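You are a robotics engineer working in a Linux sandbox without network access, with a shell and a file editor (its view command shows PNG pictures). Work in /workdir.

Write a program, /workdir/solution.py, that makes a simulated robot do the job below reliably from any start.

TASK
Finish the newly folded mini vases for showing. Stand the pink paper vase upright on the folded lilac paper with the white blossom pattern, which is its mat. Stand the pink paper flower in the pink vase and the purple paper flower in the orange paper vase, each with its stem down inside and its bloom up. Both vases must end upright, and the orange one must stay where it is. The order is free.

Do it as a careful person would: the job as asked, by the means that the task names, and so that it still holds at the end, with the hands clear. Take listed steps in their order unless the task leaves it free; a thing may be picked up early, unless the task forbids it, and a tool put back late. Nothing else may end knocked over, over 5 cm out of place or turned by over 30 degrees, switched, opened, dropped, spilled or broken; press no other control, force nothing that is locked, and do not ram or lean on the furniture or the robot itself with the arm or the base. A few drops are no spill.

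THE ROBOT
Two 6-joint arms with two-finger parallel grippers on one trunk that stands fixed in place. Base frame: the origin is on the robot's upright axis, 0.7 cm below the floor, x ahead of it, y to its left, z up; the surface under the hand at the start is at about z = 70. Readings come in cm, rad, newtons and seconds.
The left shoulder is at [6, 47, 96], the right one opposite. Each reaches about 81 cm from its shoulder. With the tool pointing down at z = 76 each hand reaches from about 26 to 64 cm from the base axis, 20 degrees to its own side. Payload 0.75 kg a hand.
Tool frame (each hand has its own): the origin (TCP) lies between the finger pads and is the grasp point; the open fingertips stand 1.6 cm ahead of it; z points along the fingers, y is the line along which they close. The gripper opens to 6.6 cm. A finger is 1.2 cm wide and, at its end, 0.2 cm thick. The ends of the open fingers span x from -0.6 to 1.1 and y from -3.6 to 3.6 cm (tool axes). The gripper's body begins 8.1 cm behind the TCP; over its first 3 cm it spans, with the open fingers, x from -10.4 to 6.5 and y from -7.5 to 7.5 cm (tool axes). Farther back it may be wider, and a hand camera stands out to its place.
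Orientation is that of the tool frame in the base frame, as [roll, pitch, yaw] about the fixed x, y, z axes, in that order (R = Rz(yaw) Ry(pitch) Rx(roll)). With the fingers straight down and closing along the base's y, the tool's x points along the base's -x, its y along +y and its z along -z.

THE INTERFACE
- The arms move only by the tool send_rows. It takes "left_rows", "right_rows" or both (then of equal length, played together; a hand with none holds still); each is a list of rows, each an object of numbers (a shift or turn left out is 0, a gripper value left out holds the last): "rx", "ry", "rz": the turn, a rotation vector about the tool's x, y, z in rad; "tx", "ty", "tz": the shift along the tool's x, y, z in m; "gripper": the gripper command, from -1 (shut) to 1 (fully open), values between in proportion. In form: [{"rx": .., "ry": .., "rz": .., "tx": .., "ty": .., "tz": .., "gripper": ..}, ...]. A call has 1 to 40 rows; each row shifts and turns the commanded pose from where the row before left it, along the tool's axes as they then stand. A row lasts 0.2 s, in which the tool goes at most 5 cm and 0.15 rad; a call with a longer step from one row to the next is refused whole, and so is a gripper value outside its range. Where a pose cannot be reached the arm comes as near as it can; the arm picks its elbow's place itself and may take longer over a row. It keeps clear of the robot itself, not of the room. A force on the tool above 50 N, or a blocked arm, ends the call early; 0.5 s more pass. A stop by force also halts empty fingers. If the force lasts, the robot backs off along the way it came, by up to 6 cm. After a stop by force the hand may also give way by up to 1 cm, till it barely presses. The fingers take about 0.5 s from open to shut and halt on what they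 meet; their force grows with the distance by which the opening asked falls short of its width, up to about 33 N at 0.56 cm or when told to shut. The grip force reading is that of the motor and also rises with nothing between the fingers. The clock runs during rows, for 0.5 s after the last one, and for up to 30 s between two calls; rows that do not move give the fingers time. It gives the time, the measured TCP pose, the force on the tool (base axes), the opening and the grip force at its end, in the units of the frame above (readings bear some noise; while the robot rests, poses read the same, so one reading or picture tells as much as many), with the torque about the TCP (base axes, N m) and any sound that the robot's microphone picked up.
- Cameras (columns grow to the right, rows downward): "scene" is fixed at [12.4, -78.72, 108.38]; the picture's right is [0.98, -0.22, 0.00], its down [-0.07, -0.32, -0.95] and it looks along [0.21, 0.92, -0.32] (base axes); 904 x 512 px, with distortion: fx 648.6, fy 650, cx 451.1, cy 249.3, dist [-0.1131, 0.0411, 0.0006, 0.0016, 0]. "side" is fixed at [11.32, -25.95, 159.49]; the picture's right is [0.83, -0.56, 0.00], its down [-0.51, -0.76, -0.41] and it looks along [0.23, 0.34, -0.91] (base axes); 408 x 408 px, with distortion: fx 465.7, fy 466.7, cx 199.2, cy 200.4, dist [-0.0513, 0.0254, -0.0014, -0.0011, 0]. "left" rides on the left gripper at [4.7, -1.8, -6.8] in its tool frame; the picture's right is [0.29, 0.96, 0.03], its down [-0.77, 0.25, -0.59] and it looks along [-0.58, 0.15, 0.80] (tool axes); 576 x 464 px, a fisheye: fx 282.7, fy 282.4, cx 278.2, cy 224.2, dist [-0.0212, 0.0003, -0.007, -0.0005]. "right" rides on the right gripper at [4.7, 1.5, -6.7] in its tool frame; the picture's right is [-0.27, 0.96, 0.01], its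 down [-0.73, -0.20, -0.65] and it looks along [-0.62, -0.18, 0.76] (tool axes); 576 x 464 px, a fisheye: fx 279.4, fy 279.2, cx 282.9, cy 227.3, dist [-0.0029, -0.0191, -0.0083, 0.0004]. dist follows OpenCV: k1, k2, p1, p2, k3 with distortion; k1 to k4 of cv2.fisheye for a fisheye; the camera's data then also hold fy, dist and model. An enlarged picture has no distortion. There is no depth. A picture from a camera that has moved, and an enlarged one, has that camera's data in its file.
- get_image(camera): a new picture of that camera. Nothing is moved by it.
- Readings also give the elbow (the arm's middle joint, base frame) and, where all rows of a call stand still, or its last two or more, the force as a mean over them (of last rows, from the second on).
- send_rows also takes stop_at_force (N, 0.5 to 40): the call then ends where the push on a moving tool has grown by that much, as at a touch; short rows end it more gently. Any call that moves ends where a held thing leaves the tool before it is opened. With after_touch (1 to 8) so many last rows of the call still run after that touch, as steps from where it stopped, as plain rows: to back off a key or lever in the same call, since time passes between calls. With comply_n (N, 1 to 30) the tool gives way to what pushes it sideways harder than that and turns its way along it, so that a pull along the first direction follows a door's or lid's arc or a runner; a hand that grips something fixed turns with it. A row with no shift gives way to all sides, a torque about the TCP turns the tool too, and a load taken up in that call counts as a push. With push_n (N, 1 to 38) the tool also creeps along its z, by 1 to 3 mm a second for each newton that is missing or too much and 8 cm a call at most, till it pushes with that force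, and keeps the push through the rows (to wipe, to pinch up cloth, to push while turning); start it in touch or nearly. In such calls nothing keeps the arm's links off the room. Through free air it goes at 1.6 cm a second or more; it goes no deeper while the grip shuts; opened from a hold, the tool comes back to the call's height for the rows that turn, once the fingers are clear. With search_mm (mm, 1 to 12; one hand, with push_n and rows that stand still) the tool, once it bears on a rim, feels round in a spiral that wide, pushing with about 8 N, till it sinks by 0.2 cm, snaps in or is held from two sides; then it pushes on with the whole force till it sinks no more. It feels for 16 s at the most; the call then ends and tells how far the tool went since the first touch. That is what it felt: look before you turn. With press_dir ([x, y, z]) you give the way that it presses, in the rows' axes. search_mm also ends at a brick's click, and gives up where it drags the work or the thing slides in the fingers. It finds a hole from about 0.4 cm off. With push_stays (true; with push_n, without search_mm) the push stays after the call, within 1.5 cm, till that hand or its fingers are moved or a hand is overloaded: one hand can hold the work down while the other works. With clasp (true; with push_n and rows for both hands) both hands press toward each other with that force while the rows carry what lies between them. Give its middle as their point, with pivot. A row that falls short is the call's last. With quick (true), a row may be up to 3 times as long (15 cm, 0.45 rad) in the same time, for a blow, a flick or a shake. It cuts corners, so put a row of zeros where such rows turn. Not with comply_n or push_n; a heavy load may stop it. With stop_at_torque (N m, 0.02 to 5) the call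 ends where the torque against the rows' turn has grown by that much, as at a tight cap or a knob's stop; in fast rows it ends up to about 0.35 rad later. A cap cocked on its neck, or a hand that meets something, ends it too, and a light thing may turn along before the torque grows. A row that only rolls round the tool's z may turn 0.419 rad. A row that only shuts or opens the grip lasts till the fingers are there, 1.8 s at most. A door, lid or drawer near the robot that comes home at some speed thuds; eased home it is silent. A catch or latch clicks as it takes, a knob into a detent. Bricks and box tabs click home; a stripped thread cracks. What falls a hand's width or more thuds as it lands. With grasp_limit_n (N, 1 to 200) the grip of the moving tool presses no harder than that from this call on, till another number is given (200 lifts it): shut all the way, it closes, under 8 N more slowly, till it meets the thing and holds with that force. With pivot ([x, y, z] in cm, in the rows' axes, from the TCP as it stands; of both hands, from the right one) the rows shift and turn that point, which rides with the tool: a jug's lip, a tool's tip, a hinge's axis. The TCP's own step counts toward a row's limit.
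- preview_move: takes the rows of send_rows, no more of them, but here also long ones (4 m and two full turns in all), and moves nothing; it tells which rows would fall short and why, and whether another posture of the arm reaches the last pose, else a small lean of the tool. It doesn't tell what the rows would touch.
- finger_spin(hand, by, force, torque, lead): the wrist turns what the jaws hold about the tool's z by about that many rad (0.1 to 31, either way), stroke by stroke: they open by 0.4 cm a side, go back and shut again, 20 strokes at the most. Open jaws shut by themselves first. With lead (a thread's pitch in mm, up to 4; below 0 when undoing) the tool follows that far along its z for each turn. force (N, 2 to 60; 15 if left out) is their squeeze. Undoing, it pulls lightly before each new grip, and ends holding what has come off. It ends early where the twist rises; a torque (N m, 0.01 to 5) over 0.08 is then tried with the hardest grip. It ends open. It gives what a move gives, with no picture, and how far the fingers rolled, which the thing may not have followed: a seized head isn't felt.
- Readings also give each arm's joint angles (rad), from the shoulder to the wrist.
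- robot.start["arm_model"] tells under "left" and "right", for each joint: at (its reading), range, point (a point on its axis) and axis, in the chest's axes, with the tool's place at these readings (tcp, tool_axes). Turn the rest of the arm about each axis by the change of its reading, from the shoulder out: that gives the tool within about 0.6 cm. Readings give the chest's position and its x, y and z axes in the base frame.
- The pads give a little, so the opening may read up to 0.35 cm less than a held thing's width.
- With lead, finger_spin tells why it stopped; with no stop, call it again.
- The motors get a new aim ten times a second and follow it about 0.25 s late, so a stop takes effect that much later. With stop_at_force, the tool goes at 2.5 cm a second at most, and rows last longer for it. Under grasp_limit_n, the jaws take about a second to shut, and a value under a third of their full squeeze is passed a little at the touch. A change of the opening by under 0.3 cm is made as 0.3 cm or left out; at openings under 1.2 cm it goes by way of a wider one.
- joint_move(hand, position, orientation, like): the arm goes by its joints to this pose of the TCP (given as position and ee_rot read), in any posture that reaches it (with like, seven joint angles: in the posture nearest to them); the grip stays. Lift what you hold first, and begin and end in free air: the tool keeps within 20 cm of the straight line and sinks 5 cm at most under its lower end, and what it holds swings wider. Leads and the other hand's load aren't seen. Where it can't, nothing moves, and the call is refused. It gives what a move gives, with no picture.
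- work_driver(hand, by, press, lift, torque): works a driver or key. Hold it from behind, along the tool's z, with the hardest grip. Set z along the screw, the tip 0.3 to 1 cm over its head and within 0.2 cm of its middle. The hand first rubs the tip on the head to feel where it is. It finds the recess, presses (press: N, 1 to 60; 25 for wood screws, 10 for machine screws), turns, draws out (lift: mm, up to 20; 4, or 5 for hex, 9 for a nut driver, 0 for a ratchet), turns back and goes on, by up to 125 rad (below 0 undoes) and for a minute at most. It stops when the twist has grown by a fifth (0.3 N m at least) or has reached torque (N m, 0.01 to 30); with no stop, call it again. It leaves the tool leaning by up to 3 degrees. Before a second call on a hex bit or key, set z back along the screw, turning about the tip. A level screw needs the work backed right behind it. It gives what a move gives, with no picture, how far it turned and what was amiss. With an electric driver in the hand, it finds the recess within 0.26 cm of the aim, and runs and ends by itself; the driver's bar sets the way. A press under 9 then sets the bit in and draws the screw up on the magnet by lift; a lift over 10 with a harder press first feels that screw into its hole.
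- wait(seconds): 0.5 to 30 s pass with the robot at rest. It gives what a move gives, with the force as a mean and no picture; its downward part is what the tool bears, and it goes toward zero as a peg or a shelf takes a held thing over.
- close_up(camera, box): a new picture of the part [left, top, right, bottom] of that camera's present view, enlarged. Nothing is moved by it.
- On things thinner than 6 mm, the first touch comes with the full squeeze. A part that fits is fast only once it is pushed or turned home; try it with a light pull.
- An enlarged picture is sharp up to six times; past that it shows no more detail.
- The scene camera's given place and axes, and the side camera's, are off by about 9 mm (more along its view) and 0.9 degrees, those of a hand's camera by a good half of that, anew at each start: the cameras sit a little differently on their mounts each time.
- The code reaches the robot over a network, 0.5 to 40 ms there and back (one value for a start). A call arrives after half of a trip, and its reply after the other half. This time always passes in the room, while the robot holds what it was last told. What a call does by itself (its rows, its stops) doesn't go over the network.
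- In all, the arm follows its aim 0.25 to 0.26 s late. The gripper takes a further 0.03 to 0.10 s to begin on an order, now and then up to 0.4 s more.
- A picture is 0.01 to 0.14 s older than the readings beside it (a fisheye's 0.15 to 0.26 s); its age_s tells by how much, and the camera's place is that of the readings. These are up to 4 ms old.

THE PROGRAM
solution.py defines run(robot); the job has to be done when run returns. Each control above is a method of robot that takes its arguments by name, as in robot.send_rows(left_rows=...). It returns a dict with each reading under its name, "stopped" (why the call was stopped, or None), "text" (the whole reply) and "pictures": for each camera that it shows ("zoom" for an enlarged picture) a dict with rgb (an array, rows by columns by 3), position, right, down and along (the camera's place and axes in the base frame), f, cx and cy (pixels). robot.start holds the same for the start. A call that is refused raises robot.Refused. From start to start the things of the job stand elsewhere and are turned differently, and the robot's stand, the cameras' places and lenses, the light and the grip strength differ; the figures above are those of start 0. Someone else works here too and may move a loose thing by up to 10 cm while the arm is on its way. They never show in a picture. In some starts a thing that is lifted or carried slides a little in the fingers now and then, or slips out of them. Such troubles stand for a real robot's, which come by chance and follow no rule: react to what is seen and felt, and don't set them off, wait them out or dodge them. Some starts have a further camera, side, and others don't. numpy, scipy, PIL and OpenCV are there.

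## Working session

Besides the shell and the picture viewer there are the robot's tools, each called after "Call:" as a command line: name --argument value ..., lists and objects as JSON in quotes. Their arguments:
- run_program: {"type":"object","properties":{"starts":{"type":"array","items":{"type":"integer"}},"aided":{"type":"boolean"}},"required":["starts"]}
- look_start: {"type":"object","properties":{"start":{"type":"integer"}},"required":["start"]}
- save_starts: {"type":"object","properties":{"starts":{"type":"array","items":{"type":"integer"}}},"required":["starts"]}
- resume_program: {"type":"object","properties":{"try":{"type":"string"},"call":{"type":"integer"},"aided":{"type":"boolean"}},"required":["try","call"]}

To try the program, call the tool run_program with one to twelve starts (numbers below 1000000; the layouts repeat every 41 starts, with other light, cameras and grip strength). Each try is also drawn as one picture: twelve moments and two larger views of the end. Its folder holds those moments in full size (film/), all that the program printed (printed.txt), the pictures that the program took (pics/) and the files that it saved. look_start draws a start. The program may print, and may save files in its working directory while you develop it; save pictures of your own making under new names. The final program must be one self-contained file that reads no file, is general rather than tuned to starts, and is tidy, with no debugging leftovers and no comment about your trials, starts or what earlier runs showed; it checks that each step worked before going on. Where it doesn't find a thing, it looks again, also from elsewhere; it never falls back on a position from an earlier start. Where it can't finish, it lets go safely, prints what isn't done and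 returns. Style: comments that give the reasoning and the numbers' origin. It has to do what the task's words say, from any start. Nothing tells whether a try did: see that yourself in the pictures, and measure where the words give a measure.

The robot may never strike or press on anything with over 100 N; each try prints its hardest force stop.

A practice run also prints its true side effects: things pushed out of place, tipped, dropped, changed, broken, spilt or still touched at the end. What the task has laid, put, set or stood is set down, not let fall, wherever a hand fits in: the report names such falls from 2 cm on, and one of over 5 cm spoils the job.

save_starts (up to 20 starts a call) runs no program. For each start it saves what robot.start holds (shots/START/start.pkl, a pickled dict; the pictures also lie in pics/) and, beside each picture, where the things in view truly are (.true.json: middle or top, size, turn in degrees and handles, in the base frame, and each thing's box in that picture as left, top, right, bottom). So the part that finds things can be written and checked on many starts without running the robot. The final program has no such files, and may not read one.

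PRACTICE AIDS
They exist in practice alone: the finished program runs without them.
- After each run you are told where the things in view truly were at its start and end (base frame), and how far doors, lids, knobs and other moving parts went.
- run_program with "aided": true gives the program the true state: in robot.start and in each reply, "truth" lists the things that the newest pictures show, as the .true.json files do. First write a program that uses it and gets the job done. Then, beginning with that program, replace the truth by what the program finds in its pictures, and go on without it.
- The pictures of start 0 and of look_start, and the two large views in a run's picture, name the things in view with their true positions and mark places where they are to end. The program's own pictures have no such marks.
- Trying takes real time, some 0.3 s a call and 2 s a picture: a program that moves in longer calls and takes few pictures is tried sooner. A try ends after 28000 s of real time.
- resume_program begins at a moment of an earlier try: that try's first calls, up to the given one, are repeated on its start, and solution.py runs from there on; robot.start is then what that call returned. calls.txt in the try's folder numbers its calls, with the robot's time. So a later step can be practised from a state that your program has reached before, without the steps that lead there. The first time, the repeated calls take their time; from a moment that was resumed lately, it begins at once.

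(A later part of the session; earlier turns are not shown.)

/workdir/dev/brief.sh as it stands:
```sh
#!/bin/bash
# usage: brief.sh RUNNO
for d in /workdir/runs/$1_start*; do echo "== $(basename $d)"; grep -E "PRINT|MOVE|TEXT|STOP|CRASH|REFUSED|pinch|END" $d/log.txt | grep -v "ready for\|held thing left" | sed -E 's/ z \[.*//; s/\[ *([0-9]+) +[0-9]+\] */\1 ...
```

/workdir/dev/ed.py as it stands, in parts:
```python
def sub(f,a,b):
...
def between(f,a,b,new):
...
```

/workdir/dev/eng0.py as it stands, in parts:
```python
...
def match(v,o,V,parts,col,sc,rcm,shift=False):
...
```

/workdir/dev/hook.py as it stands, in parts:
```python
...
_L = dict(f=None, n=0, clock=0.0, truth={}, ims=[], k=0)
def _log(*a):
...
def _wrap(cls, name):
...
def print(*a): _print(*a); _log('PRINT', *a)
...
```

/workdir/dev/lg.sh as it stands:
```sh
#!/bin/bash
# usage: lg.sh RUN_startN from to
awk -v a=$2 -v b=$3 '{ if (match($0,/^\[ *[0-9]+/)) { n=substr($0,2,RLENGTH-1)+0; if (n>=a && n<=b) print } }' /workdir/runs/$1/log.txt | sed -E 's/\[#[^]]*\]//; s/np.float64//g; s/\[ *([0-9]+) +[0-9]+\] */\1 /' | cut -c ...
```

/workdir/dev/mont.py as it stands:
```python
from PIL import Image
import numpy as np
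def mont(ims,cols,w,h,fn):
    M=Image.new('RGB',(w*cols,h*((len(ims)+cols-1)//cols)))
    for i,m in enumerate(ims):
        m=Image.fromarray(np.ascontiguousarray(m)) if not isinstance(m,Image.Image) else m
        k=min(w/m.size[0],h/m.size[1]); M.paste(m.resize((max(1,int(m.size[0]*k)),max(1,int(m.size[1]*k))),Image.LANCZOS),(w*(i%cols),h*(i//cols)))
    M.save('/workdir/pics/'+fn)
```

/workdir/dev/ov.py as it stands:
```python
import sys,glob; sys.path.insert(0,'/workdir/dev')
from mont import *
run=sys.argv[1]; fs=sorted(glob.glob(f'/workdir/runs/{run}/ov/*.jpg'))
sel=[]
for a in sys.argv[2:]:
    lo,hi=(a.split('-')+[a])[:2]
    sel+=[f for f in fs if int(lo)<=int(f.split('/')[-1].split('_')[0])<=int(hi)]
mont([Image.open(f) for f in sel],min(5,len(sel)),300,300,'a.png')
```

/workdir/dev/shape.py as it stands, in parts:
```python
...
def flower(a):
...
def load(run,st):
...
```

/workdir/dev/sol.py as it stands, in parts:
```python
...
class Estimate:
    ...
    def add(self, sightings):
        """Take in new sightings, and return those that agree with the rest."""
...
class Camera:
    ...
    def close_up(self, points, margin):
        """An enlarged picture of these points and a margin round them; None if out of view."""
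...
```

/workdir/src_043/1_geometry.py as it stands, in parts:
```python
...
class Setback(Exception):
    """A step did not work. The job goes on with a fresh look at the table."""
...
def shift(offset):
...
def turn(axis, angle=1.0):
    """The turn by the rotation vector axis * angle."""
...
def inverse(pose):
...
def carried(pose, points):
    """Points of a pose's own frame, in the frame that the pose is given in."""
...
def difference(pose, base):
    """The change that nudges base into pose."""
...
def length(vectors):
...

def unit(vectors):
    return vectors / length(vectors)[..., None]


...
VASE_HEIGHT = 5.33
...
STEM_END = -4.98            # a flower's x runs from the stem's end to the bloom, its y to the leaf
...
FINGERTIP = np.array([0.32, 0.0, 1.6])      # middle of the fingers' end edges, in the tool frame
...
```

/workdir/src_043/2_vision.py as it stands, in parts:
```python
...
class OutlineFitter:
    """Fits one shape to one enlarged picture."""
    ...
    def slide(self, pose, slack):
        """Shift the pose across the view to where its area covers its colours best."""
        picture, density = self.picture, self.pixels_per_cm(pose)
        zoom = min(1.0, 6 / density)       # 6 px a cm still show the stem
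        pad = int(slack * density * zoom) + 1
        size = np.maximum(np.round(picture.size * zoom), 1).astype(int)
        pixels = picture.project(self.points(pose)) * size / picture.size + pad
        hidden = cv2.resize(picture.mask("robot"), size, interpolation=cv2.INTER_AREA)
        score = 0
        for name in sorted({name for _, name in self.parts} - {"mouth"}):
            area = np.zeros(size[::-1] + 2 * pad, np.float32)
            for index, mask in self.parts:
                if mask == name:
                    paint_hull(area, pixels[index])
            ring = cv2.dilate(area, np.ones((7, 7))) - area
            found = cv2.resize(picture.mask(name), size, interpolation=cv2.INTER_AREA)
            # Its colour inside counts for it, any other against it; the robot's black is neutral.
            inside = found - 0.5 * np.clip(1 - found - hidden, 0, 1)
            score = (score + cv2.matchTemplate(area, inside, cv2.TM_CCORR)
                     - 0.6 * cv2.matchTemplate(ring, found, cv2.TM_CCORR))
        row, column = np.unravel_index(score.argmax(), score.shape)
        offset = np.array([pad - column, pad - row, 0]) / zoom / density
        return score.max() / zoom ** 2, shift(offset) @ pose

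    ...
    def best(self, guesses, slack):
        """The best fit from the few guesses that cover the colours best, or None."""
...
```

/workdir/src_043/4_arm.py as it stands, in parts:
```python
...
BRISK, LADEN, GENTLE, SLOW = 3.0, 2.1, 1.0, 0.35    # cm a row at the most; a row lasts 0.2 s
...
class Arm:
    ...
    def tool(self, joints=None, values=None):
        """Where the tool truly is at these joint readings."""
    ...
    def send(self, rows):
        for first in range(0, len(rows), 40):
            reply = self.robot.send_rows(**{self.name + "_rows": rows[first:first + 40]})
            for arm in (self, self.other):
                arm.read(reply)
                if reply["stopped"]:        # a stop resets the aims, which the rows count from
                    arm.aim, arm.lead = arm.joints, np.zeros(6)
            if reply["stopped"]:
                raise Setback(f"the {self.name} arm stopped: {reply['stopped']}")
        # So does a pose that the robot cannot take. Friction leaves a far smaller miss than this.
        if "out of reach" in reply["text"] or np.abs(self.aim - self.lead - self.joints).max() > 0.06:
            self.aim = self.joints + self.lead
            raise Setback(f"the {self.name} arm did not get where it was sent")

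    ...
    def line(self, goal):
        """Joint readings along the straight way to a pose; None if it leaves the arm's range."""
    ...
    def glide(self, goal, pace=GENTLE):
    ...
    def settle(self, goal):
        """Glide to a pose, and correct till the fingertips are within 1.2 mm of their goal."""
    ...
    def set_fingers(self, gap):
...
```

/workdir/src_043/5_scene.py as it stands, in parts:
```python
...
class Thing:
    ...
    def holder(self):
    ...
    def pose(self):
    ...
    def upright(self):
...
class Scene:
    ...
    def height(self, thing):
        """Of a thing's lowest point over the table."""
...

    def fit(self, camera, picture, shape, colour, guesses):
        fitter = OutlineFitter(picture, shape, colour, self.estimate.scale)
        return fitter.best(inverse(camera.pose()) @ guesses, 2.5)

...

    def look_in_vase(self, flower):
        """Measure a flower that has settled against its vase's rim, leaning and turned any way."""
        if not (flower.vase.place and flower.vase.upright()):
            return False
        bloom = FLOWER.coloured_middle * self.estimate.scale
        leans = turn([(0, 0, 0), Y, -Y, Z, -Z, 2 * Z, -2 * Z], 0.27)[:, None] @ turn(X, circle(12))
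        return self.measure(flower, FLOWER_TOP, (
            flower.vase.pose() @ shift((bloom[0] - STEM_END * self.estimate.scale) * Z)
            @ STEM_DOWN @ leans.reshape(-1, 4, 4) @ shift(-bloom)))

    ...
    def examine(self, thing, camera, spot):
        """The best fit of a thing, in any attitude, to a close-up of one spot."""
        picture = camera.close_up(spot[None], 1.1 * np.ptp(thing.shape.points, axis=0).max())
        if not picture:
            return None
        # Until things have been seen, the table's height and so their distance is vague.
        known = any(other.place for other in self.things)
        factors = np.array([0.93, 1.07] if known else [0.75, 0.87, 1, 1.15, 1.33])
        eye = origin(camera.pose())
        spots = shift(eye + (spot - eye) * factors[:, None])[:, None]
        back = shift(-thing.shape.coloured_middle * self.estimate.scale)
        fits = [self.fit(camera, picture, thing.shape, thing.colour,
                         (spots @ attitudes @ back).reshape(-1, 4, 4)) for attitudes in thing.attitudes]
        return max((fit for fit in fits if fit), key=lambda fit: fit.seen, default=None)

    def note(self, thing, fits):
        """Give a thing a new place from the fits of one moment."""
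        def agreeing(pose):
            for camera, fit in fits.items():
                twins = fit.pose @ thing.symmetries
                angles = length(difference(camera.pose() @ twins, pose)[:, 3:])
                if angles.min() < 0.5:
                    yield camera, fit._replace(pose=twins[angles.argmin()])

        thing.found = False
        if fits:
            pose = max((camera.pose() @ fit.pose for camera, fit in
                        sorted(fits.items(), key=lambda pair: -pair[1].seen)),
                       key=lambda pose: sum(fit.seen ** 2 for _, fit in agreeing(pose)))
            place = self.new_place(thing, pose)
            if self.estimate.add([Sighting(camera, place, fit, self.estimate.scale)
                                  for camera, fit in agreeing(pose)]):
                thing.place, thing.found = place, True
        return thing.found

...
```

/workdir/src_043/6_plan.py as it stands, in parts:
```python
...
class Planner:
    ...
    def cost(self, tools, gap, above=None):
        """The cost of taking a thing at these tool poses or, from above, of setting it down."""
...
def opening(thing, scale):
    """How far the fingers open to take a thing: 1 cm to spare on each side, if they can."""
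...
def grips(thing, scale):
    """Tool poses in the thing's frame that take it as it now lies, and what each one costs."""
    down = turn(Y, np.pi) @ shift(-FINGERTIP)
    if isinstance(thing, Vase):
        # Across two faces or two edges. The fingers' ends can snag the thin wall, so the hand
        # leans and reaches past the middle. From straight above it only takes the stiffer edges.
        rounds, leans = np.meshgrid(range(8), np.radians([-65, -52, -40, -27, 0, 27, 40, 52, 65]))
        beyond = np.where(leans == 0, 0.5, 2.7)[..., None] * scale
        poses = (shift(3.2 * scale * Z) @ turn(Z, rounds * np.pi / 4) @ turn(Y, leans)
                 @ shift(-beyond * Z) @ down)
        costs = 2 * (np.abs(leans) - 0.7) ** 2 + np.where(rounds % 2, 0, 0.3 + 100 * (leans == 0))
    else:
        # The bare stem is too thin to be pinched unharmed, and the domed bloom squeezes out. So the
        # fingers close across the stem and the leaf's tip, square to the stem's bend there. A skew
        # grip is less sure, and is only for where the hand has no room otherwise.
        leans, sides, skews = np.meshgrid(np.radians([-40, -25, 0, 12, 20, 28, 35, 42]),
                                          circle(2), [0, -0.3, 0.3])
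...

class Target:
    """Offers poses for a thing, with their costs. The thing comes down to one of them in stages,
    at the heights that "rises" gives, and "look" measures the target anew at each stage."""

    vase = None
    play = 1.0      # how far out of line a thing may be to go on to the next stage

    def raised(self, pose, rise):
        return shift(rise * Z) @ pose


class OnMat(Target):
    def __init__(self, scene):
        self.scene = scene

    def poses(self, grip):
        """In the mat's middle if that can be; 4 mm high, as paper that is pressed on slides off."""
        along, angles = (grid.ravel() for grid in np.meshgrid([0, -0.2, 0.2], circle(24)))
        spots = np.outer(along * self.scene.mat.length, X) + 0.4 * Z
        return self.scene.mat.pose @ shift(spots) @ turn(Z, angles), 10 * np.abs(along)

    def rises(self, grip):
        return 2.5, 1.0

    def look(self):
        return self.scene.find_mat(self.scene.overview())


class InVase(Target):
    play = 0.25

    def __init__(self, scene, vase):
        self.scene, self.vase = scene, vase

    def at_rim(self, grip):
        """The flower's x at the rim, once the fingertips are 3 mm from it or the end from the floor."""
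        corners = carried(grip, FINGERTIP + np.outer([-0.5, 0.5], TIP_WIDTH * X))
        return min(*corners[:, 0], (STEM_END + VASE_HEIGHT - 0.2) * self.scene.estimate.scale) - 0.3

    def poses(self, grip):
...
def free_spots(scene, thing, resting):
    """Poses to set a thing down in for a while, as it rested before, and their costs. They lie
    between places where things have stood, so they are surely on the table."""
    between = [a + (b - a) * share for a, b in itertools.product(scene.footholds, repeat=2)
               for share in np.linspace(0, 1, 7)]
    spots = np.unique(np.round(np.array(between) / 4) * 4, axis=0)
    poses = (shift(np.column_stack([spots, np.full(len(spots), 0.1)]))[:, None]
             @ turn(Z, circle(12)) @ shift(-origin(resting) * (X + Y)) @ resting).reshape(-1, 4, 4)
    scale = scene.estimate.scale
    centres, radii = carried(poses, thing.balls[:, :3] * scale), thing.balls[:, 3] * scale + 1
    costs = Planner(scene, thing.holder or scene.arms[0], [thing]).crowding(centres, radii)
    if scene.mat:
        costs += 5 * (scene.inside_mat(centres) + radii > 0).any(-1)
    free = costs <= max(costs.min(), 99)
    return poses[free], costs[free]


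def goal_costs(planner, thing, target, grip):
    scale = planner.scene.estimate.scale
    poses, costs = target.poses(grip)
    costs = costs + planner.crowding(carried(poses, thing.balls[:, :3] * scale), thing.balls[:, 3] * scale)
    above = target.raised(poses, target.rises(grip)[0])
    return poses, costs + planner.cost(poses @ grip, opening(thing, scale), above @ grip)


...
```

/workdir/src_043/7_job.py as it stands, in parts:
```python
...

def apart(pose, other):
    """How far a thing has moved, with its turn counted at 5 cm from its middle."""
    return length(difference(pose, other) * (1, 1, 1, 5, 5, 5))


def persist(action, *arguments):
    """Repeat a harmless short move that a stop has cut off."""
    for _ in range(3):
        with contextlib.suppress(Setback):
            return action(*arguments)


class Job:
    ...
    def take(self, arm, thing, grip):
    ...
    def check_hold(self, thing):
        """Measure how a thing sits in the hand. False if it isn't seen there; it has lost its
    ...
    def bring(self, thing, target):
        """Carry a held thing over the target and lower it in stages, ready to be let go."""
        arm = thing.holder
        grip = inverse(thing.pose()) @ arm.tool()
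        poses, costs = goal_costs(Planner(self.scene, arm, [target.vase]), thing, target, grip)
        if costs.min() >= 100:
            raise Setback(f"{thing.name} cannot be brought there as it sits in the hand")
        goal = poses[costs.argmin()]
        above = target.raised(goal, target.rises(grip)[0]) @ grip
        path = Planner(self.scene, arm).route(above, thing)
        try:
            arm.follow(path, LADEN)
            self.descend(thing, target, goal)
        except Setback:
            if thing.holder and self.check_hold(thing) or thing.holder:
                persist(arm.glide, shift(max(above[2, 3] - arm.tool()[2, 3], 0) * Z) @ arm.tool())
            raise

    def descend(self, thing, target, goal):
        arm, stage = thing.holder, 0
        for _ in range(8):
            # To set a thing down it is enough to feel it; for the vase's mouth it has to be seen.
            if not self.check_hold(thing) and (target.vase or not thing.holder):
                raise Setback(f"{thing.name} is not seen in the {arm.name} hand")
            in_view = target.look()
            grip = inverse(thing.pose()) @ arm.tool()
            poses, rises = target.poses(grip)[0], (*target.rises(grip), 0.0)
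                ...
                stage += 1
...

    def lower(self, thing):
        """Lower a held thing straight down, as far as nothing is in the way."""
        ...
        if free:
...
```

```bash
cd /workdir && dev/lg.sh 043_start89 120 133 230; dev/lg.sh 043_start91 76 100 200; python dev/ov.py 043_start94 217 235-238 && cp pics/a.png pics/b.png; python dev/ov.py 043_start95 234-243
```

```text
120 note purple flower True  err scene:0.7 right:1.0 left:1.6 side:1.4 of 4 at [40.7, 11.2, 71.4] tilt 0 TRUE off [-0.2, 0.1, 0.0] tilt 0
120 mat True ([53.4, -3.4, 71.1], (14.8), ('TRUE off', [-0.5, 0.2, 0.1]))
120 table 70.87 scale 0.972 clutter 1484
120 MOVE the pink flower right InVase cost 1.9 z [-0.46, -0.07, -0.88] x [0.87, 0.12, -0.47] 0.3s
121 travel right [30.3, -19.5, 79.7] off [0.24, 0.34, 0.22] q [0.97, 0.27, 2.34, -1.25, 0.27, 1.69]
122 fingers #122:1.00/1.00 [(0.7)]
127 note pink flower True  err scene:1.0 right:0.3 left:0.6 side:1.5 of 4 at [31.9, -18.4, 71.4] tilt 0 TRUE off [-0.3, -0.0, 0.0] tilt 0
131 PRINT Setback: the right arm did not get where it was sent.
132 travel right [11.1, -23.6, 104.0] off [-0.17, -0.08, 0.01] q [1.46, -0.57, 2.19, -0.16, 1.28, 0.5]
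76 note pink vase held True  err scene:1.1 right:1.3 left:3.9 side:4.7 of 4 at [40.6, -11.5, 74.7] tilt 1 TRUE off [0.5, -0.2, 0.2] tilt 0 tip [1.11, -1.11, 1.06] z [0.45, -0.48, -0.76] F 2.0
82 note pink vase held True  err scene:0.5 of 2 at [49.9, -8.3, 75.4] tilt 50 TRUE off [0.1, -1.6, -0.6] tilt 1 tip [1.04, -1.0, -0.37] z [-0.12, 0.1, -0.99] F 2.3
86 mat True ([50.7, -7.3, 70.1], (14.1), ('TRUE off', [0.3, 0.1, 0.3]))
90 note pink vase held True  err scene:0.9 of 2 at [50.3, -7.2, 76.0] tilt 2 TRUE off [0.5, -0.5, -0.0] tilt 1 tip [1.45, -1.3, 1.14] z [0.44, -0.45, -0.78] F 2.3
91 PRINT Setback: the right arm cannot go on from here.
96 note pink vase held True  err scene:2.1 right:1.9 of 2 at [51.0, -7.1, 75.7] tilt 2 TRUE off [0.6, -0.3, 0.1] tilt 1 tip [1.1, -1.14, 1.07] z [0.44, -0.48, -0.76] F 2.5
100 mat True ([50.7, -7.3, 70.0], (14.1), ('TRUE off', [0.3, 0.1, 0.2]))
```

```bash
cd /workdir && python - <<'E'
import pickle, numpy as np, glob
np.set_printoptions(precision=1, suppress=True, linewidth=200)
seqs=[]
for f in glob.glob('runs/039_*/mv.pkl')+glob.glob('runs/04[03]_*/mv.pkl'):
    if '040_start65' in f or '043_start89' in f: continue
    mv=pickle.load(open(f,'rb')) or []
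    for nm in ('left','right'): seqs.append([m[2:] for m in mv if m[0]==nm])
def sim(g,cross,slope):
    errs=[[] for _ in range(6)]
    for s in seqs:
        lag=np.array([[-2, -26, -3, -3, -3, -4], [2, 8, 8, 3, 3, 4]])/1000
        for q0,a0,goal,aim,q in s:
            sense=np.sign(goal-q0).astype(int); r=30.6*np.sin(goal[1]+.197)+30*np.sin(goal[1]+goal[2])
            L=lag+slope*(r-42)/1000; pred=L[(sense+1)//2,range(6)]
            moved=(np.abs(q-q0)>0.002)&(np.sign(q-q0)==sense)
            e=(aim-q)-pred
            e=np.where(moved,e,np.where(sense*e>0,e,0))*np.abs(sense)
            if np.abs(goal-q0).max()<0.25:
                for j in range(6):
                    if moved[j]: errs[j].append(e[j])
            lag=lag+(g*np.abs(sense)+np.outer([-1,1],sense)*cross)*e.clip(-.01,.01)
    return np.array([np.sqrt(np.mean(np.square(e))) for e in errs])*1000
Z=np.zeros((2,6)); S=Z.copy(); S[:,1]=(-0.75,-0.25); S2=S.copy(); S2[:,2]=0.25; S2[:,4]=-0.25
for g,c in ((.15,.05),(.25,.1),(.35,.15),(.4,.3),(.5,.3),(.5,.5)):
    print(g,c,sim(g,c,Z),sim(g,c,S2))
for a,b in ((-.5,0),(-.75,0),(-.5,-.25),(-1,-.25)):
    S[:,1]=(a,b); print(a,b,sim(.35,.15,S)[1],sim(.5,.3,S)[1])
E
python dev/ov.py 043_start91 78-82 87-90; python - <<'E'
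import cv2,numpy as np
a=cv2.imread('/workdir/pics/a.png'); b=cv2.imread('/workdir/pics/b.png'); w=max(a.shape[1],b.shape[1])
pad=lambda x: np.pad(x,((0,0),(0,w-x.shape[1]),(0,0)))
cv2.imwrite('/workdir/pics/c.png',np.vstack([pad(a),pad(b)]))
E
```

```text
0.15 0.05 [1.8 4.9 5.  7.6 4.7 7.2] [1.8 4.3 4.8 7.6 4.4 7.2]
0.25 0.1 [1.9 4.5 4.9 7.1 4.6 7. ] [1.9 4.1 4.8 7.1 4.4 7. ]
0.35 0.15 [2.  4.4 5.  6.9 4.6 7. ] [2.  4.2 4.9 6.9 4.4 7. ]
0.4 0.3 [2.3 4.4 5.4 7.2 4.9 7.3] [2.3 4.3 5.2 7.2 4.7 7.3]
0.5 0.3 [2.4 4.5 5.5 7.1 5.  7.3] [2.4 4.4 5.3 7.1 4.8 7.3]
0.5 0.5 [2.8 4.7 6.1 7.7 5.4 7.8] [2.8 4.8 5.8 7.7 5.2 7.8]
-0.5 0 4.182153672250168 4.407519233311649
-0.75 0 4.256414155470998 4.514977535277281
-0.5 -0.25 4.122042210691048 4.363897276896705
-1 -0.25 4.357842629661084 4.726178371730702
```

View /workdir/pics/c.png

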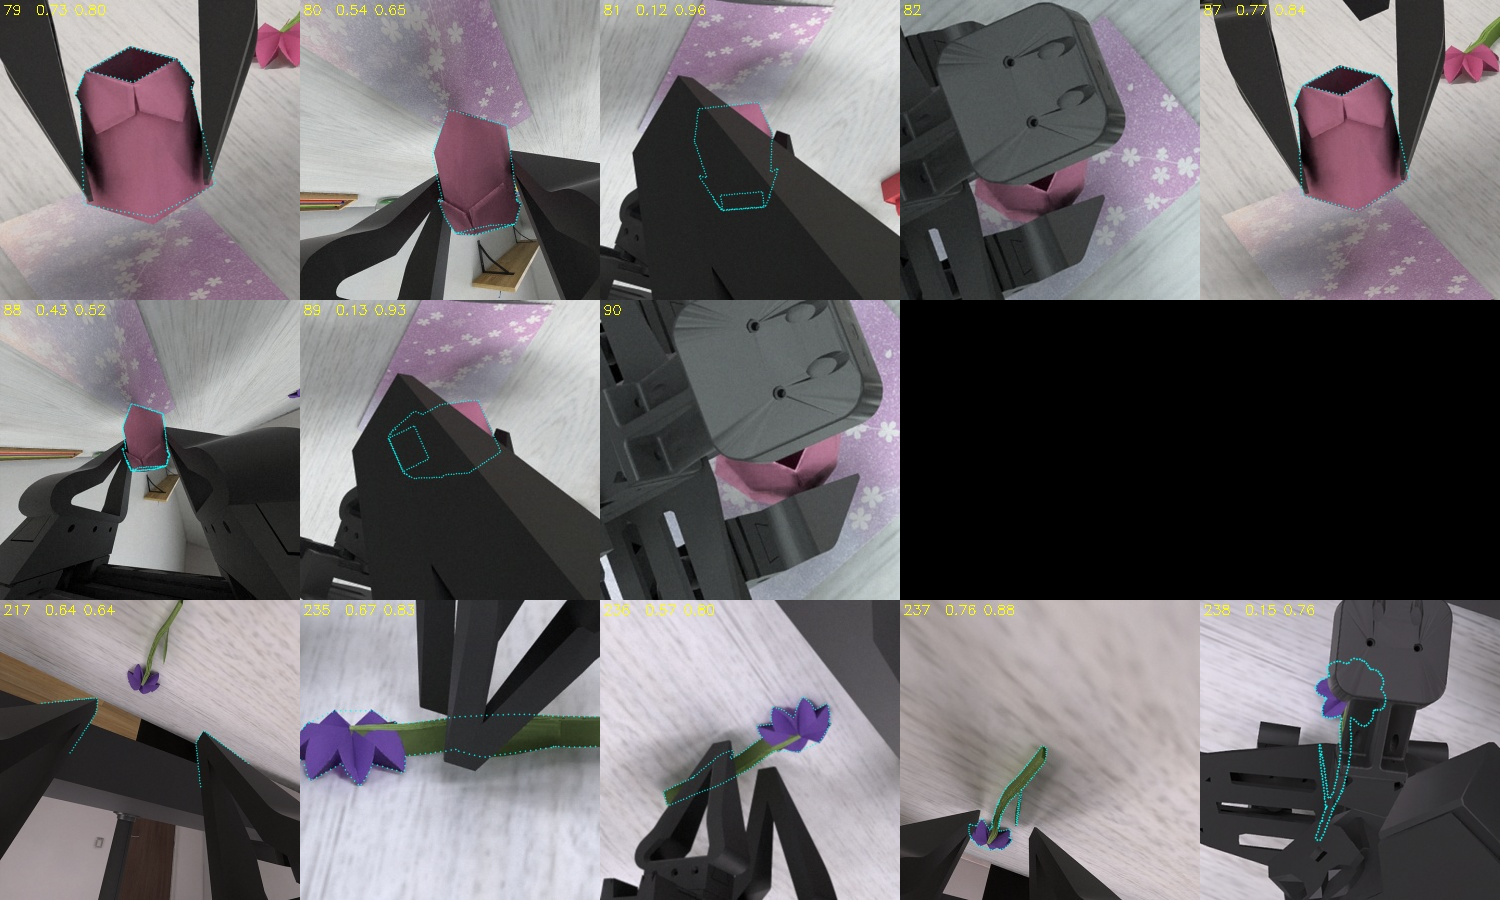

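```bash
cd /workdir && PYTHONPATH=dev python - <<'E'
from ed import *
sub('2_vision.py', '''        for index, mask in self.parts:
            hull = index[cv2''', '''        for index, mask in self.parts:
            if mask == "mouth" and inverse(pose)[2, 3] < VASE_HEIGHT * self.scale:
                continue        # hidden from a camera that is lower than the rim
            hull = index[cv2''')
between('5_scene.py', "    def fit(self, camera, picture", "    def look_in_vase", '''    def fit(self, camera, picture, shape, colour, likely, unlikely=()):
        """The best fit near two stacks of guesses. An outline looks the same when the thing is
        mirrored in depth, so an unlikely guess has to fit clearly better to win."""
        fitter = OutlineFitter(picture, shape, colour, self.estimate.scale)
        first, second = (fitter.best([inverse(camera.pose()) @ guess for guess in guesses], 2.5)
                         for guesses in (likely, unlikely))
        return second if second and (not first or second.seen > first.seen + 0.1) else first

    def measure(self, thing, shape, likely, unlikely=()):
        """Fit a shape near the guesses with every camera, and note the place. False if in vain."""
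        guesses = np.array([*likely, *unlikely])
        points = carried(guesses, shape.points * self.estimate.scale).reshape(-1, 3)
        fits = {}
        for camera in self.cameras:
            picture = camera.close_up(points, 3.0 if len(guesses) == 1 else 1.5)
            fit = picture and self.fit(camera, picture, shape, thing.colour, likely, unlikely)
            # The less of it shows, the better that part has to match.
            if fit and fit.seen > max(0.2, 0.95 - fit.match):
                fits[camera] = fit
        return self.note(thing, fits)

    def look(self, thing):
        """Measure a thing anew near its last place."""
        swung = ()
        if thing.holder:        # it may have swung about the line between the fingertips
            tips = thing.holder.tool() @ shift(FINGERTIP)
            swung = tips @ turn(Y, np.linspace(-0.9, 0.9, 12)) @ inverse(tips) @ thing.pose()
        return self.measure(thing, thing.shape, [thing.pose()], swung)

''')
between('5_scene.py', "        fits = [self.fit(camera, picture, thing.shape, thing.colour,", "    def note(", '''        return self.fit(camera, picture, thing.shape, thing.colour,
                        *((spots @ ways @ back).reshape(-1, 4, 4) for ways in thing.attitudes))

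''')
sub('4_arm.py', '''        # So does a pose that the robot cannot take. Friction leaves a far smaller miss than this.
        if "out of reach" in reply["text"] or np.abs(self.aim - self.lead - self.joints).max() > 0.06:
''', '''        # So does a pose that the robot cannot take. Friction leaves a miss of 1.5 cm at the most.
        miss = apart(self.tool(self.aim - self.lead), self.tool())
        if "out of reach" in reply["text"] or miss > 3:
''')
between('7_job.py', "def apart(pose, other):", "def persist(", "")
sub('1_geometry.py', "def unit(vectors):", '''def apart(pose, other):
    """How far two poses differ, with the turn counted on a lever of 5 cm."""
    return length(difference(pose, other) * (1, 1, 1, 5, 5, 5))


def unit(vectors):''')
# targets
between('6_plan.py', "class Target:", "class OnMat(", '''class Target:
    """Offers poses for a thing, with their costs; "look" measures the target anew."""

    vase = None

    def look(self):
        return True

    def raised(self, pose, rise):
        return shift(rise * Z) @ pose

    def above(self, pose, grip):
        """Where the tool stops for a look before it brings the thing down to this pose."""
        return self.raised(pose, 2.5) @ grip


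''')
sub('6_plan.py', '''    def rises(self, grip):
        return 2.5, 1.0

''', '')
sub('6_plan.py', '''    play = 0.25

''', '')
between('6_plan.py', '''    def rises(self, grip):
        """With the stem's end''', '''    def look(self):
        return self.scene.locate''', '''    def depth(self, grip):
        return self.at_rim(grip) - STEM_END * self.scene.estimate.scale

    def above(self, pose, grip):
        return self.raised(pose, self.depth(grip) + 3.5) @ grip

''')
sub('6_plan.py', '''

    def rises(self, grip):
        return (2.5,)

    def look(self):
        return True
''', '\n')
sub('6_plan.py', '''    above = target.raised(poses, target.rises(grip)[0])
    return poses, costs + planner.cost(poses @ grip, opening(thing, scale), above @ grip)''',
'''    return poses, costs + planner.cost(poses @ grip, opening(thing, scale), target.above(poses, grip))''')
sub('6_plan.py', "np.full(len(spots), 0.1)", "np.full(len(spots), 0.2)")
sub('6_plan.py', '''        beyond = np.where(leans == 0, 0.5, 2.7)[..., None] * scale
''', '''        reach = 2.7 if thing.upright() else 1.5     # under a fallen vase, the table is nearer
        beyond = np.where(leans == 0, 0.5, reach)[..., None] * scale
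''')
sub('7_job.py', '''        above = target.raised(goal, target.rises(grip)[0]) @ grip
''', '''        above = target.above(goal, grip)
''')
sub('7_job.py', '''            self.descend(thing, target, goal)
''', '''            (self.insert if target.vase else self.set_down)(thing, target, goal)
''')
sub('7_job.py', "over the target and lower it in stages, ready", "over the target and lower it, ready")
between('7_job.py', "    def descend(", "    def lower(", '''    def take_aim(self, thing, target, goal):
        """Measure a held thing and its target anew. Returns the goal and the grip as they now are."""
        arm = thing.holder
        # To set a thing down it is enough to feel it; for the vase's mouth it has to be seen.
        if not self.check_hold(thing) and (target.vase or not thing.holder):
            raise Setback(f"{thing.name} is not seen in the {arm.name} hand")
        in_view = target.look()
        grip = inverse(thing.pose()) @ arm.tool()
        poses, _ = target.poses(grip)
        if not in_view or apart(poses, goal).min() > 3:
            raise Setback(f"the place for {thing.name} is no longer where it was")
        return poses[apart(poses, goal).argmin()], grip

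    def set_down(self, thing, target, goal):
        goal, grip = self.take_aim(thing, target, goal)
        # A correction may dip by 6 mm. So it is lined up first, and goes straight down in one move.
        thing.holder.settle(target.raised(goal, 1.2) @ grip)
        thing.holder.glide(goal @ grip, SLOW)

    def insert(self, flower, target, goal):
        """Lower the stem to just over the rim, half way in and home, with a look before each."""
        stage = 0
        for _ in range(8):
            goal, grip = self.take_aim(flower, target, goal)
            rises = target.depth(grip) + 1.0, target.depth(grip) / 2, 0.0
            # Down to the rim nothing is in the way; from there on it must be within 2.5 mm of its line.
            off = difference(target.raised(goal, rises[stage - 1]), flower.pose())
            if stage == 0 or length(off * (1, 1, 0, 4, 4, 0)) < 0.25:
                stage += 1
            flower.holder.settle(target.raised(goal, rises[stage - 1]) @ grip)
            if stage == len(rises):
                return
        raise Setback(f"{flower.name} does not come into line with its vase")

''')
E
cat > dev/drop.py <<'E'
# dev: imitate slips. The first carry of each thing is cut off part way and the fingers are opened.
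_D = dict(seen=set())
@_wrap(Job, 'bring')
def _(old, self, thing, target):
    if thing.name in _D['seen'] or thing.name not in _DROP: return old(self, thing, target)
    _D['seen'].add(thing.name); arm = thing.holder; f = arm.follow
    rng = np.random.default_rng(int(abs(arm.joints[0]) * 1e4))
    def follow(path, pace):
        del arm.follow
        k = rng.integers(6, 40); f(path[:k], pace)
        if not thing.vase and _TIP:
            c = self.scene.points(thing, thing.shape.middle)[0]
            persist(arm.glide, shift(c + 2 * Z) @ turn(arm.tool()[:3, 1], rng.choice([-.7, .7])) @ shift(-c) @ arm.tool())
        g = arm.gap; _log('PRINT DROP at', k, 'height', round(self.scene.height(thing), 1))
        arm.set_fingers(g + 3.5); arm.set_fingers(g)
        t = _L['truth'].get(thing.name[4:].replace(' ', ' paper '))
        raise Setback('dropped')
    arm.follow = follow
    return old(self, thing, target)
_DROP = {'the pink vase', 'the pink flower', 'the purple flower'}; _TIP = True
E
dev/mk.sh dev/hook.py dev/drop.py && python dev/plan0.py 1 12
```

```text
1577 dev/sol.py
1 mat 1.4 | r 0.5 | r 0.2 a28 | l 0.1 a28 |
12 mat 0.1 | r 0.7 | r 0.9 a12 | lT 6.2 a-25 |
```

Call:
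run_program --starts '[1,6,11,18]' --aided true

```text
start 1: the program ran to its end; ended at 432 s after 570 calls; force stops 0; side effects: pink flower was dropped, not set down; picture: runs/044_start1/film.png
truly, at the start (base frame, cm): pink paper vase middle [32.7, -16.8, 74.6], turned -111.0 degrees; lilac blossom paper middle [55.5, -4.1, 72.1], its own corners [[59.3, 3.0, 72.0], [58.6, -11.5, 72.0], [58.6, -11.5, 72.0], [59.3, 3.0, 72.0]], 51% lying open; purple paper flower middle [32.8, 14.3, 72.5], turned -105.0 degrees; orange paper vase top [51.7, 11.2, 72.2], turned 7.0 degrees; pink paper flower middle [38.5, -29.8, 72.5], turned 81.0 degrees; pink paper vase top [32.7, -16.8, 72.2], turned -111.0 degrees; orange paper vase middle [51.7, 11.2, 74.6], turned 7.0 degrees; cotton swab middle [58.5, 8.0, 76.3], turned -22.0 degrees; cotton swab middle [58.0, 9.2, 75.9], turned -138.0 degrees; cotton swab middle [58.2, 8.3, 75.9], turned -47.0 degrees; cotton swab middle [58.2, 9.0, 75.9], turned -20.0 degrees; cotton swab middle [58.4, 8.4, 75.9], turned -91.0 degrees; cotton swab middle [58.8, 8.7, 75.9], turned -104.0 degrees; cotton swab middle [58.9, 8.0, 75.8], turned -130.0 degrees; cotton swab middle [59.0, 8.5, 75.8], turned -59.0 degrees; cotton swab middle [59.1, 8.7, 75.5], turned -90.0 degrees
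truly, at the end (base frame, cm): pink paper vase middle [55.0, -4.2, 74.7], turned -29.0 degrees; lilac blossom paper middle [55.4, -4.1, 72.1], its own corners [[59.4, 2.9, 72.0], [58.4, -11.6, 72.0], [58.4, -11.6, 72.0], [59.4, 2.9, 72.0]], 52% lying open; purple paper flower middle [51.5, 10.8, 76.9], turned -87.0 degrees; orange paper vase top [51.7, 11.2, 72.2], turned 7.0 degrees; pink paper flower middle [60.5, -4.0, 72.5], turned 81.0 degrees; pink paper vase top [54.9, -4.2, 72.3], turned -29.0 degrees; wooden plaque middle [43.4, -43.5, 72.2], turned -33.0 degrees; red origami paper middle [52.2, 40.6, 72.0], its own corners [[44.8, 47.7, 72.0], [45.1, 33.2, 72.3], [59.6, 33.5, 72.0], [59.3, 48.0, 72.3]], 100% lying open; bone folder middle [52.4, -30.7, 72.3], turned 129.0 degrees
truly, parts that move: ink pad lid turns from 0 (shut) to 120 (open) degrees: -0 at the start, -0 to -0 on the way, -0 at the end
Setback: dropped.
Setback: dropped.
Setback: no hand can take the pink flower to its place.
Setback: no hand can take the pink flower to its place.
Setback: no hand can take the pink flower to its place.
Setback: no hand can take the pink flower to its place.
Setback: no hand can take the pink flower to its place.
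Setback: no hand can take the pink flower to its place.
Setback: dropped.
Not done: the pink flower is not seen standing in the pink vase.

start 6: the program ran to its end; ended at 566 s after 634 calls; force stops 0; side effects: none; picture: runs/044_start6/film.png
truly, at the start (base frame, cm): pink paper vase middle [31.0, -7.3, 79.6], turned -156.0 degrees; lilac blossom paper middle [65.4, -11.3, 76.8], its own corners [[68.7, -3.4, 76.6], [69.5, -18.8, 76.6], [69.5, -18.8, 76.7], [68.7, -3.4, 76.7]], 51% lying open; purple paper flower middle [43.9, 10.4, 77.2], turned 44.0 degrees; orange paper vase top [54.6, -1.8, 76.8], turned 149.0 degrees; pink paper flower middle [46.2, -22.1, 77.2], turned 56.0 degrees; pink paper vase top [31.0, -7.3, 76.8], turned -156.0 degrees; orange paper vase middle [54.6, -1.8, 79.6], turned 149.0 degrees; cotton swab middle [64.0, 4.6, 80.7], turned -102.0 degrees; cotton swab middle [64.4, 5.4, 80.7], turned 11.0 degrees; cotton swab middle [64.3, 4.6, 80.7], turned 16.0 degrees; cotton swab middle [64.9, 5.6, 80.7], turned -5.0 degrees; cotton swab middle [64.7, 4.0, 80.7], turned -11.0 degrees; cotton swab middle [64.9, 4.2, 80.7], turned -55.0 degrees; cotton swab middle [65.0, 4.7, 80.7], turned -68.0 degrees; cotton swab middle [65.2, 3.9, 81.1], turned 14.0 degrees; cotton swab middle [65.3, 4.6, 80.6], turned -23.0 degrees
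truly, at the end (base frame, cm): pink paper vase middle [65.4, -11.3, 79.7], turned -147.0 degrees; lilac blossom paper middle [65.5, -11.3, 76.7], its own corners [[68.9, -3.5, 76.6], [69.5, -18.9, 76.6], [69.5, -18.9, 76.7], [68.9, -3.5, 76.7]], 52% lying open; purple paper flower middle [54.8, -1.5, 81.8], turned 22.0 degrees; orange paper vase top [54.2, -2.0, 76.8], turned 151.0 degrees; pink paper flower middle [66.2, -11.3, 82.1], turned 8.0 degrees; pink paper vase top [65.3, -11.4, 76.9], turned -147.0 degrees; bone folder middle [57.1, -40.9, 76.9], turned -5.0 degrees; red origami paper middle [57.1, 35.6, 76.7], its own corners [[48.5, 42.3, 76.6], [50.4, 27.0, 77.0], [65.7, 28.9, 76.6], [63.8, 44.2, 77.0]], 100% lying open
Setback: dropped.
Setback: the pink vase is no longer where it was.
Setback: the pink flower is no longer where it was.
Setback: dropped.
Setback: dropped.
Both vases are ready for showing.

start 11: the program ran to its end; ended at 695 s after 777 calls; force stops 0; side effects: none; picture: runs/044_start11/film.png
truly, at the start (base frame, cm): pink paper vase middle [39.5, 15.7, 82.2], turned 21.0 degrees; lilac blossom paper middle [67.5, 15.7, 79.6], its own corners [[70.7, 23.9, 79.5], [71.9, 8.0, 79.5], [71.9, 8.0, 79.5], [70.6, 23.9, 79.5]], 51% lying open; purple paper flower middle [33.3, 31.4, 80.0], turned -48.0 degrees; orange paper vase top [63.4, 44.3, 79.7], turned -67.0 degrees; pink paper flower middle [47.6, 6.2, 80.0], turned 77.0 degrees; pink paper vase top [39.5, 15.7, 79.7], turned 21.0 degrees; bone folder middle [58.1, -16.3, 79.8], turned -61.0 degrees; orange paper vase middle [63.4, 44.3, 82.2], turned -67.0 degrees; cotton swab middle [67.7, 38.4, 83.7], turned -117.0 degrees; cotton swab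 middle [68.0, 38.3, 83.7], turned 1.0 degrees; cotton swab middle [68.3, 37.5, 83.8], turned -26.0 degrees; cotton swab middle [68.3, 39.0, 83.8], turned -4.0 degrees; cotton swab middle [68.5, 38.2, 83.8], turned -86.0 degrees; cotton swab middle [68.8, 37.3, 84.2], turned -1.0 degrees; cotton swab middle [68.5, 37.7, 83.8], turned -70.0 degrees; cotton swab middle [68.7, 37.5, 83.8], turned 46.0 degrees
truly, at the end (base frame, cm): pink paper vase middle [67.2, 15.8, 82.4], turned -70.0 degrees; lilac blossom paper middle [67.5, 15.7, 79.6], its own corners [[70.7, 23.9, 79.5], [71.9, 8.0, 79.5], [71.9, 8.0, 79.5], [70.7, 23.9, 79.5]], 51% lying open; purple paper flower middle [64.0, 45.1, 84.3], turned 76.0 degrees; orange paper vase top [63.9, 44.4, 79.7], turned -68.0 degrees; pink paper flower middle [67.9, 15.7, 84.6], turned -7.0 degrees; pink paper vase top [67.0, 15.7, 79.8], turned -70.0 degrees; orange paper vase middle [63.9, 44.4, 82.2], turned -68.0 degrees; cotton swab middle [67.7, 38.4, 83.7], turned -117.0 degrees; red origami paper middle [57.8, 63.8, 79.5], its own corners [[48.8, 70.5, 79.5], [51.1, 54.8, 79.8], [66.8, 57.1, 79.5], [64.5, 72.8, 79.8]], 100% lying open; cotton swab middle [68.0, 38.3, 83.7], turned 1.0 degrees; cotton swab middle [68.3, 39.0, 83.8], turned -4.0 degrees; cotton swab middle [68.5, 38.2, 83.8], turned -86.0 degrees; cotton swab middle [68.5, 37.7, 83.8], turned -70.0 degrees; cotton swab middle [68.8, 37.3, 84.2], turned -1.0 degrees
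Setback: dropped.
Setback: the pink vase is not seen in the left hand.
Setback: the pink flower is no longer where it was.
Setback: dropped.
Setback: the left arm stopped: stopped in row 15 (left hand): the held thing left the tool; the commanded pose is now the measured one.
Setback: dropped.
Setback: no hand can take the purple flower to its place.
Both vases are ready for showing.

start 18: the program ran to its end; ended at 731 s after 778 calls; force stops 0; side effects: pink vase broken; picture: runs/044_start18/film.png
truly, at the start (base frame, cm): pink paper vase middle [62.0, -16.4, 81.1], turned -38.0 degrees; lilac blossom paper middle [69.6, -19.5, 78.3], its own corners [[74.2, -12.2, 78.1], [72.5, -27.7, 78.1], [72.5, -27.7, 78.1], [74.2, -12.2, 78.1]], 51% lying open; purple paper flower middle [38.3, 12.6, 78.7], turned -167.0 degrees; orange paper vase top [65.6, 10.5, 78.3], turned 86.0 degrees; pink paper flower middle [53.7, -24.2, 78.7], turned -32.0 degrees; pink paper vase top [62.0, -16.4, 78.3], turned -38.0 degrees; orange paper vase middle [65.6, 10.5, 81.1], turned 86.0 degrees; cotton swab middle [75.2, 2.1, 82.2], turned -73.0 degrees; cotton swab middle [75.3, 1.6, 82.6], turned -47.0 degrees; cotton swab middle [75.4, 3.0, 82.1], turned -164.0 degrees; cotton swab middle [75.5, 2.7, 82.1], turned -46.0 degrees; cotton swab middle [75.4, 2.0, 82.2], turned -116.0 degrees; cotton swab middle [75.4, 1.8, 82.2], turned 0.0 degrees; cotton swab middle [75.7, 2.4, 82.2], turned -132.0 degrees; cotton swab middle [75.6, 1.5, 82.0], turned -156.0 degrees
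truly, at the end (base frame, cm): pink paper vase middle [69.1, -20.3, 81.2], turned -20.0 degrees; lilac blossom paper middle [69.7, -19.6, 78.2], its own corners [[74.3, -12.2, 78.1], [72.6, -27.7, 78.1], [72.6, -27.7, 78.2], [74.3, -12.2, 78.2]], 51% lying open; purple paper flower middle [65.9, 11.6, 83.3], turned 46.0 degrees; orange paper vase top [65.5, 11.0, 78.3], turned 84.0 degrees; pink paper flower middle [70.0, -20.1, 83.4], turned 13.0 degrees; pink paper vase top [69.0, -20.2, 78.4], turned -20.0 degrees
Setback: dropped.
Setback: the pink vase is not seen in the right hand.
Setback: dropped.
Setback: dropped.
Both vases are ready for showing.
```

```bash
cd /workdir && dev/brief.sh 044
```

```text
== 044_start1
25 pink vase right 0.5|72 p 3.89:1.6 low 0.88|79 DROP at 18 height 3.2|86 Setback: dropped.|112 pink vase right 0.6|149 p 3.97:1.4 low 0.64|195 pink flower right 1.5|225 p 1.58:1.6 low 0.28|232 DROP at 34 height 20.5|233 TEXT ['heard: thud']|238 Setback: dropped.|274 Setback: no hand can take the pink flower to its place.|294 Setback: no hand can take the pink flower to its place.|314 Setback: no hand can take the pink flower to its place.|334 Setback: no hand can take the pink flower to its place.|354 Setback: no hand can take the pink flower to its place.|374 Setback: no hand can take the pink flower to its place.|394 purple flower left 1.6|429 p 1.58:1.4 low 0.28|435 DROP at 6 height 3.3|441 Setback: dropped.|467 purple flower left 2.0|500 p 1.58:1.7 low 0.40|547 REL v0/0.0 f68/z0.1 y-0.2>-0.2 q-0|570 Not done: the pink flower is not seen standing in the pink vase.|570 END real 610 cpu 93|
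== 044_start11
28 pink vase left 0.3|74 p 3.89:1.0 low 0.93|81 DROP at 15 height 3.6|89 Setback: dropped.|94 Setback: the pink vase is not seen in the left hand.|123 pink vase left 0.5|162 p 3.90:1.2 low 0.76|207 pink flower left 0.2|221 Setback: the pink flower is no longer where it was.|244 pink flower left 0.8|274 p 1.58:1.4 low 0.37|280 DROP at 12 height 6.3|281 TEXT ['heard: thud']|286 Setback: dropped.|312 pink flower left 1.1|355 p 1.54:2.2 low 0.51|399 pink flower right OnTable 4.4|437 p 1.58:1.5 low 0.35|480 pink flower left 2.3|515 p 1.60:1.0 low 0.06|557 REL v2/0.3 f69/z-0.6 y-0.2>0.5 q15|580 purple flower left 0.3|621 p 1.58:1.9 low 0.20|627 DROP at 23 height 6.8|633 Setback: dropped.|659 Setback: no hand can take the purple flower to its place.|679 purple flower left 4.8|714 p 1.58:1.3 low 0.15|754 REL v0/0.1 f74/z-0.7 y-0.2>0.5 q15|777 END real 879 cpu 108|
== 044_start18
25 pink vase right 0.5|83 p 3.73:1.2 low 1.24|91 DROP at 9 height 4.6|99 Setback: dropped.|105 Setback: the pink vase is not seen in the right hand.|130 pink vase right 1.4|180 p 3.61:0.7 False low 0.86|239 p 3.65:0.0 False low 0.94|289 p 3.59:1.1 low 1.01|331 pink flower right 0.9|367 p 1.58:1.6 low 0.37|373 DROP at 14 height 6.6|374 TEXT ['heard: thud']|379 Setback: dropped.|413 pink flower right 3.2|445 p 1.59:1.2 low 0.16|501 REL v2/0.1 f101/z-0.7 y-0.4>0.3 q12|524 purple flower left 2.4|564 p 1.57:1.5 low 0.27|570 DROP at 28 height 14.7|571 TEXT ['heard: thud']|576 Setback: dropped.|609 purple flower right OnTable 15.8|646 p 1.59:1.8 low 0.19|685 purple flower left 0.7|720 p 1.56:1.9 low 0.15|755 REL v0/0.2 f80/z-0.8 y-0.3>0.6 q1|778 END real 920 cpu 98|
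== 044_start6
24 pink vase right 0.8|67 p 4.02:1.3 low 1.13|75 DROP at 27 height 13.5|76 TEXT ['heard: thud']|82 Setback: dropped.|107 pink vase right 1.0|114 Setback: the pink vase is no longer where it was.|135 pink vase right 2.9|193 p 3.74:1.2 low 0.98|238 pink flower right 2.9|260 Setback: the pink flower is no longer where it was.|283 pink flower right 1.6|320 p 1.57:1.9 low 0.25|326 DROP at 12 height 12.1|327 TEXT ['heard: thud']|332 Setback: dropped.|357 pink flower right 2.8|389 p 1.59:1.4 low 0.48|434 REL v2/0.1 f68/z-0.3 y-0.3>-0.2 q-15|457 purple flower left 0.3|489 p 1.57:1.7 low 0.52|495 DROP at 30 height 14.1|496 TEXT ['heard: thud']|501 Setback: dropped.|534 purple flower left 4.8|573 p 1.57:2.1 low 0.10|611 REL v0/0.1 f80/z-0.8 y-0.3>0.6 q15|634 END real 743 cpu 88|
```

```bash
cd /workdir && dev/lg.sh 044_start11 308 399 200 | grep -v "vase\|purple\|mat \|table"; dev/lg.sh 044_start11 655 682 200 | grep -v "vase\|pink\|mat \|table"; echo; grep -c "held thing left" runs/03[69]_*/log.txt runs/04[03]_*/log.txt | awk -F: '{s+=$2} END {print s}'; grep -h "PRINT Setback" runs/03[2-9]_*/log.txt runs/04[03]_*/log.txt | sed -E 's/.*Setback: //; s/left|right|pink|purple//g' | cut -c1-70 | sort | uniq -c
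```

```text
308 note pink flower True  err scene:0.5 right:1.2 left:0.7 side:1.5 of 4 at [47.3, 5.1, 80.3] tilt 0 TRUE off [0.2, -0.2, 0.3] tilt 0
312 MOVE the pink flower left InVase cost 1.1 z [-0.21, -0.03, -0.98] x [-0.97, -0.14, 0.21] 0.2s
313 travel left [47.4, 6.5, 88.5] off [0.07, 0.04, 0.01] q [0.71, 0.85, 0.84, 0.17, 1.4, 2.06]
314 fingers #314:1.00/1.00 [(0.5)]
319 note pink flower True  err scene:0.4 right:1.3 left:1.0 of 3 at [47.3, 5.2, 80.3] tilt 0 TRUE off [0.2, -0.1, 0.3] tilt 0
325 settle 6 calls; off [-0.24, 0.07, -0.33] F [22.0, -19.5, -3.3]
329 note pink flower True  err scene:0.8 right:1.0 left:1.9 of 3 at [47.3, 5.1, 80.3] tilt 0 TRUE off [0.2, -0.2, 0.3] tilt 0
335 settle 6 calls; off [-0.01, -0.08, -0.11] F [10.7, -10.2, -6.1]
339 note pink flower True  err scene:0.4 right:1.2 left:1.2 of 3 at [47.3, 5.1, 80.3] tilt 0 TRUE off [0.2, -0.2, 0.3] tilt 0
343 settle 4 calls; off [0.04, -0.07, 0.06] F [-1.8, -0.3, -6.4]
355 pinch 1.83:0.0 1.58:0.6 1.75:0.0 1.54:2.2 True d 0.01 low 0.51
360 note pink flower held True  err scene:2.1 left:1.3 of 2 at [47.4, 5.2, 82.5] tilt 1 TRUE off [0.2, -0.2, 0.2] tilt 0 tip [-0.33, 0.2, 0.69] z [-0.2, -0.07, -0.98] F 2.7
361 STOPPED stopped in row 15 (left hand): the held thing left the tool; the commanded pose is now the measured one | clock: 331.8
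365 note pink flower held False 
365 PRINT Setback: the left arm stopped: stopped in row 15 (left hand): the held thing left the tool; the commanded pose is now the measured one.
369 travel left [29.7, 50.5, 104.0] off [-0.42, 0.08, 0.5] q [-0.41, -0.46, 2.1, 0.29, 1.47, -1.37]
371 SURVEY
387 note pink flower False 
391 note pink flower False 
395 note pink flower True  err scene:0.9 left:0.7 side:1.1 of 3 at [49.8, 1.3, 80.3] tilt 0 TRUE off [0.2, -0.1, 0.3] tilt 0
399 MOVE the pink flower right OnTable cost 4.4 z [0.64, 0.09, -0.77] x [-0.76, -0.11, -0.64] 1.7s
659 note purple flower True  err side:0.0 of 1 at [59.2, 42.2, 76.1] tilt 34 TRUE off [1.7, -0.1, -3.9] tilt 0
659 PRINT Setback: no hand can take the purple flower to its place.
659 SURVEY
679 note purple flower True  err left:0.5 of 2 at [57.9, 41.9, 80.1] tilt 0 TRUE off [0.4, -0.4, 0.1] tilt 0
679 MOVE the purple flower left InVase cost 4.8 z [0.0, 0.0, -1.0] x [-0.99, -0.14, -0.0] 2.5s
680 travel left [58.2, 42.2, 88.4] off [-0.23, 0.07, -0.5] q [0.09, 0.7, 1.12, -0.03, 1.38, 0.19]
681 fingers #681:1.00/1.00 [(0.6)]

41
     15 no clear way for the  arm.
      6 no hand can take the  vase to its place.
      1 the  arm cannot go on from here.
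      8 the  arm did not get where it was sent.
      2 the  flower cannot be stood in the  vase as they are.
      3 the  flower cannot be stood in the orange vase as they are.
     20 the  flower does not come up with the hand.
     10 the  flower is no longer where it was.
      4 the  vase is not seen in the  hand.
```

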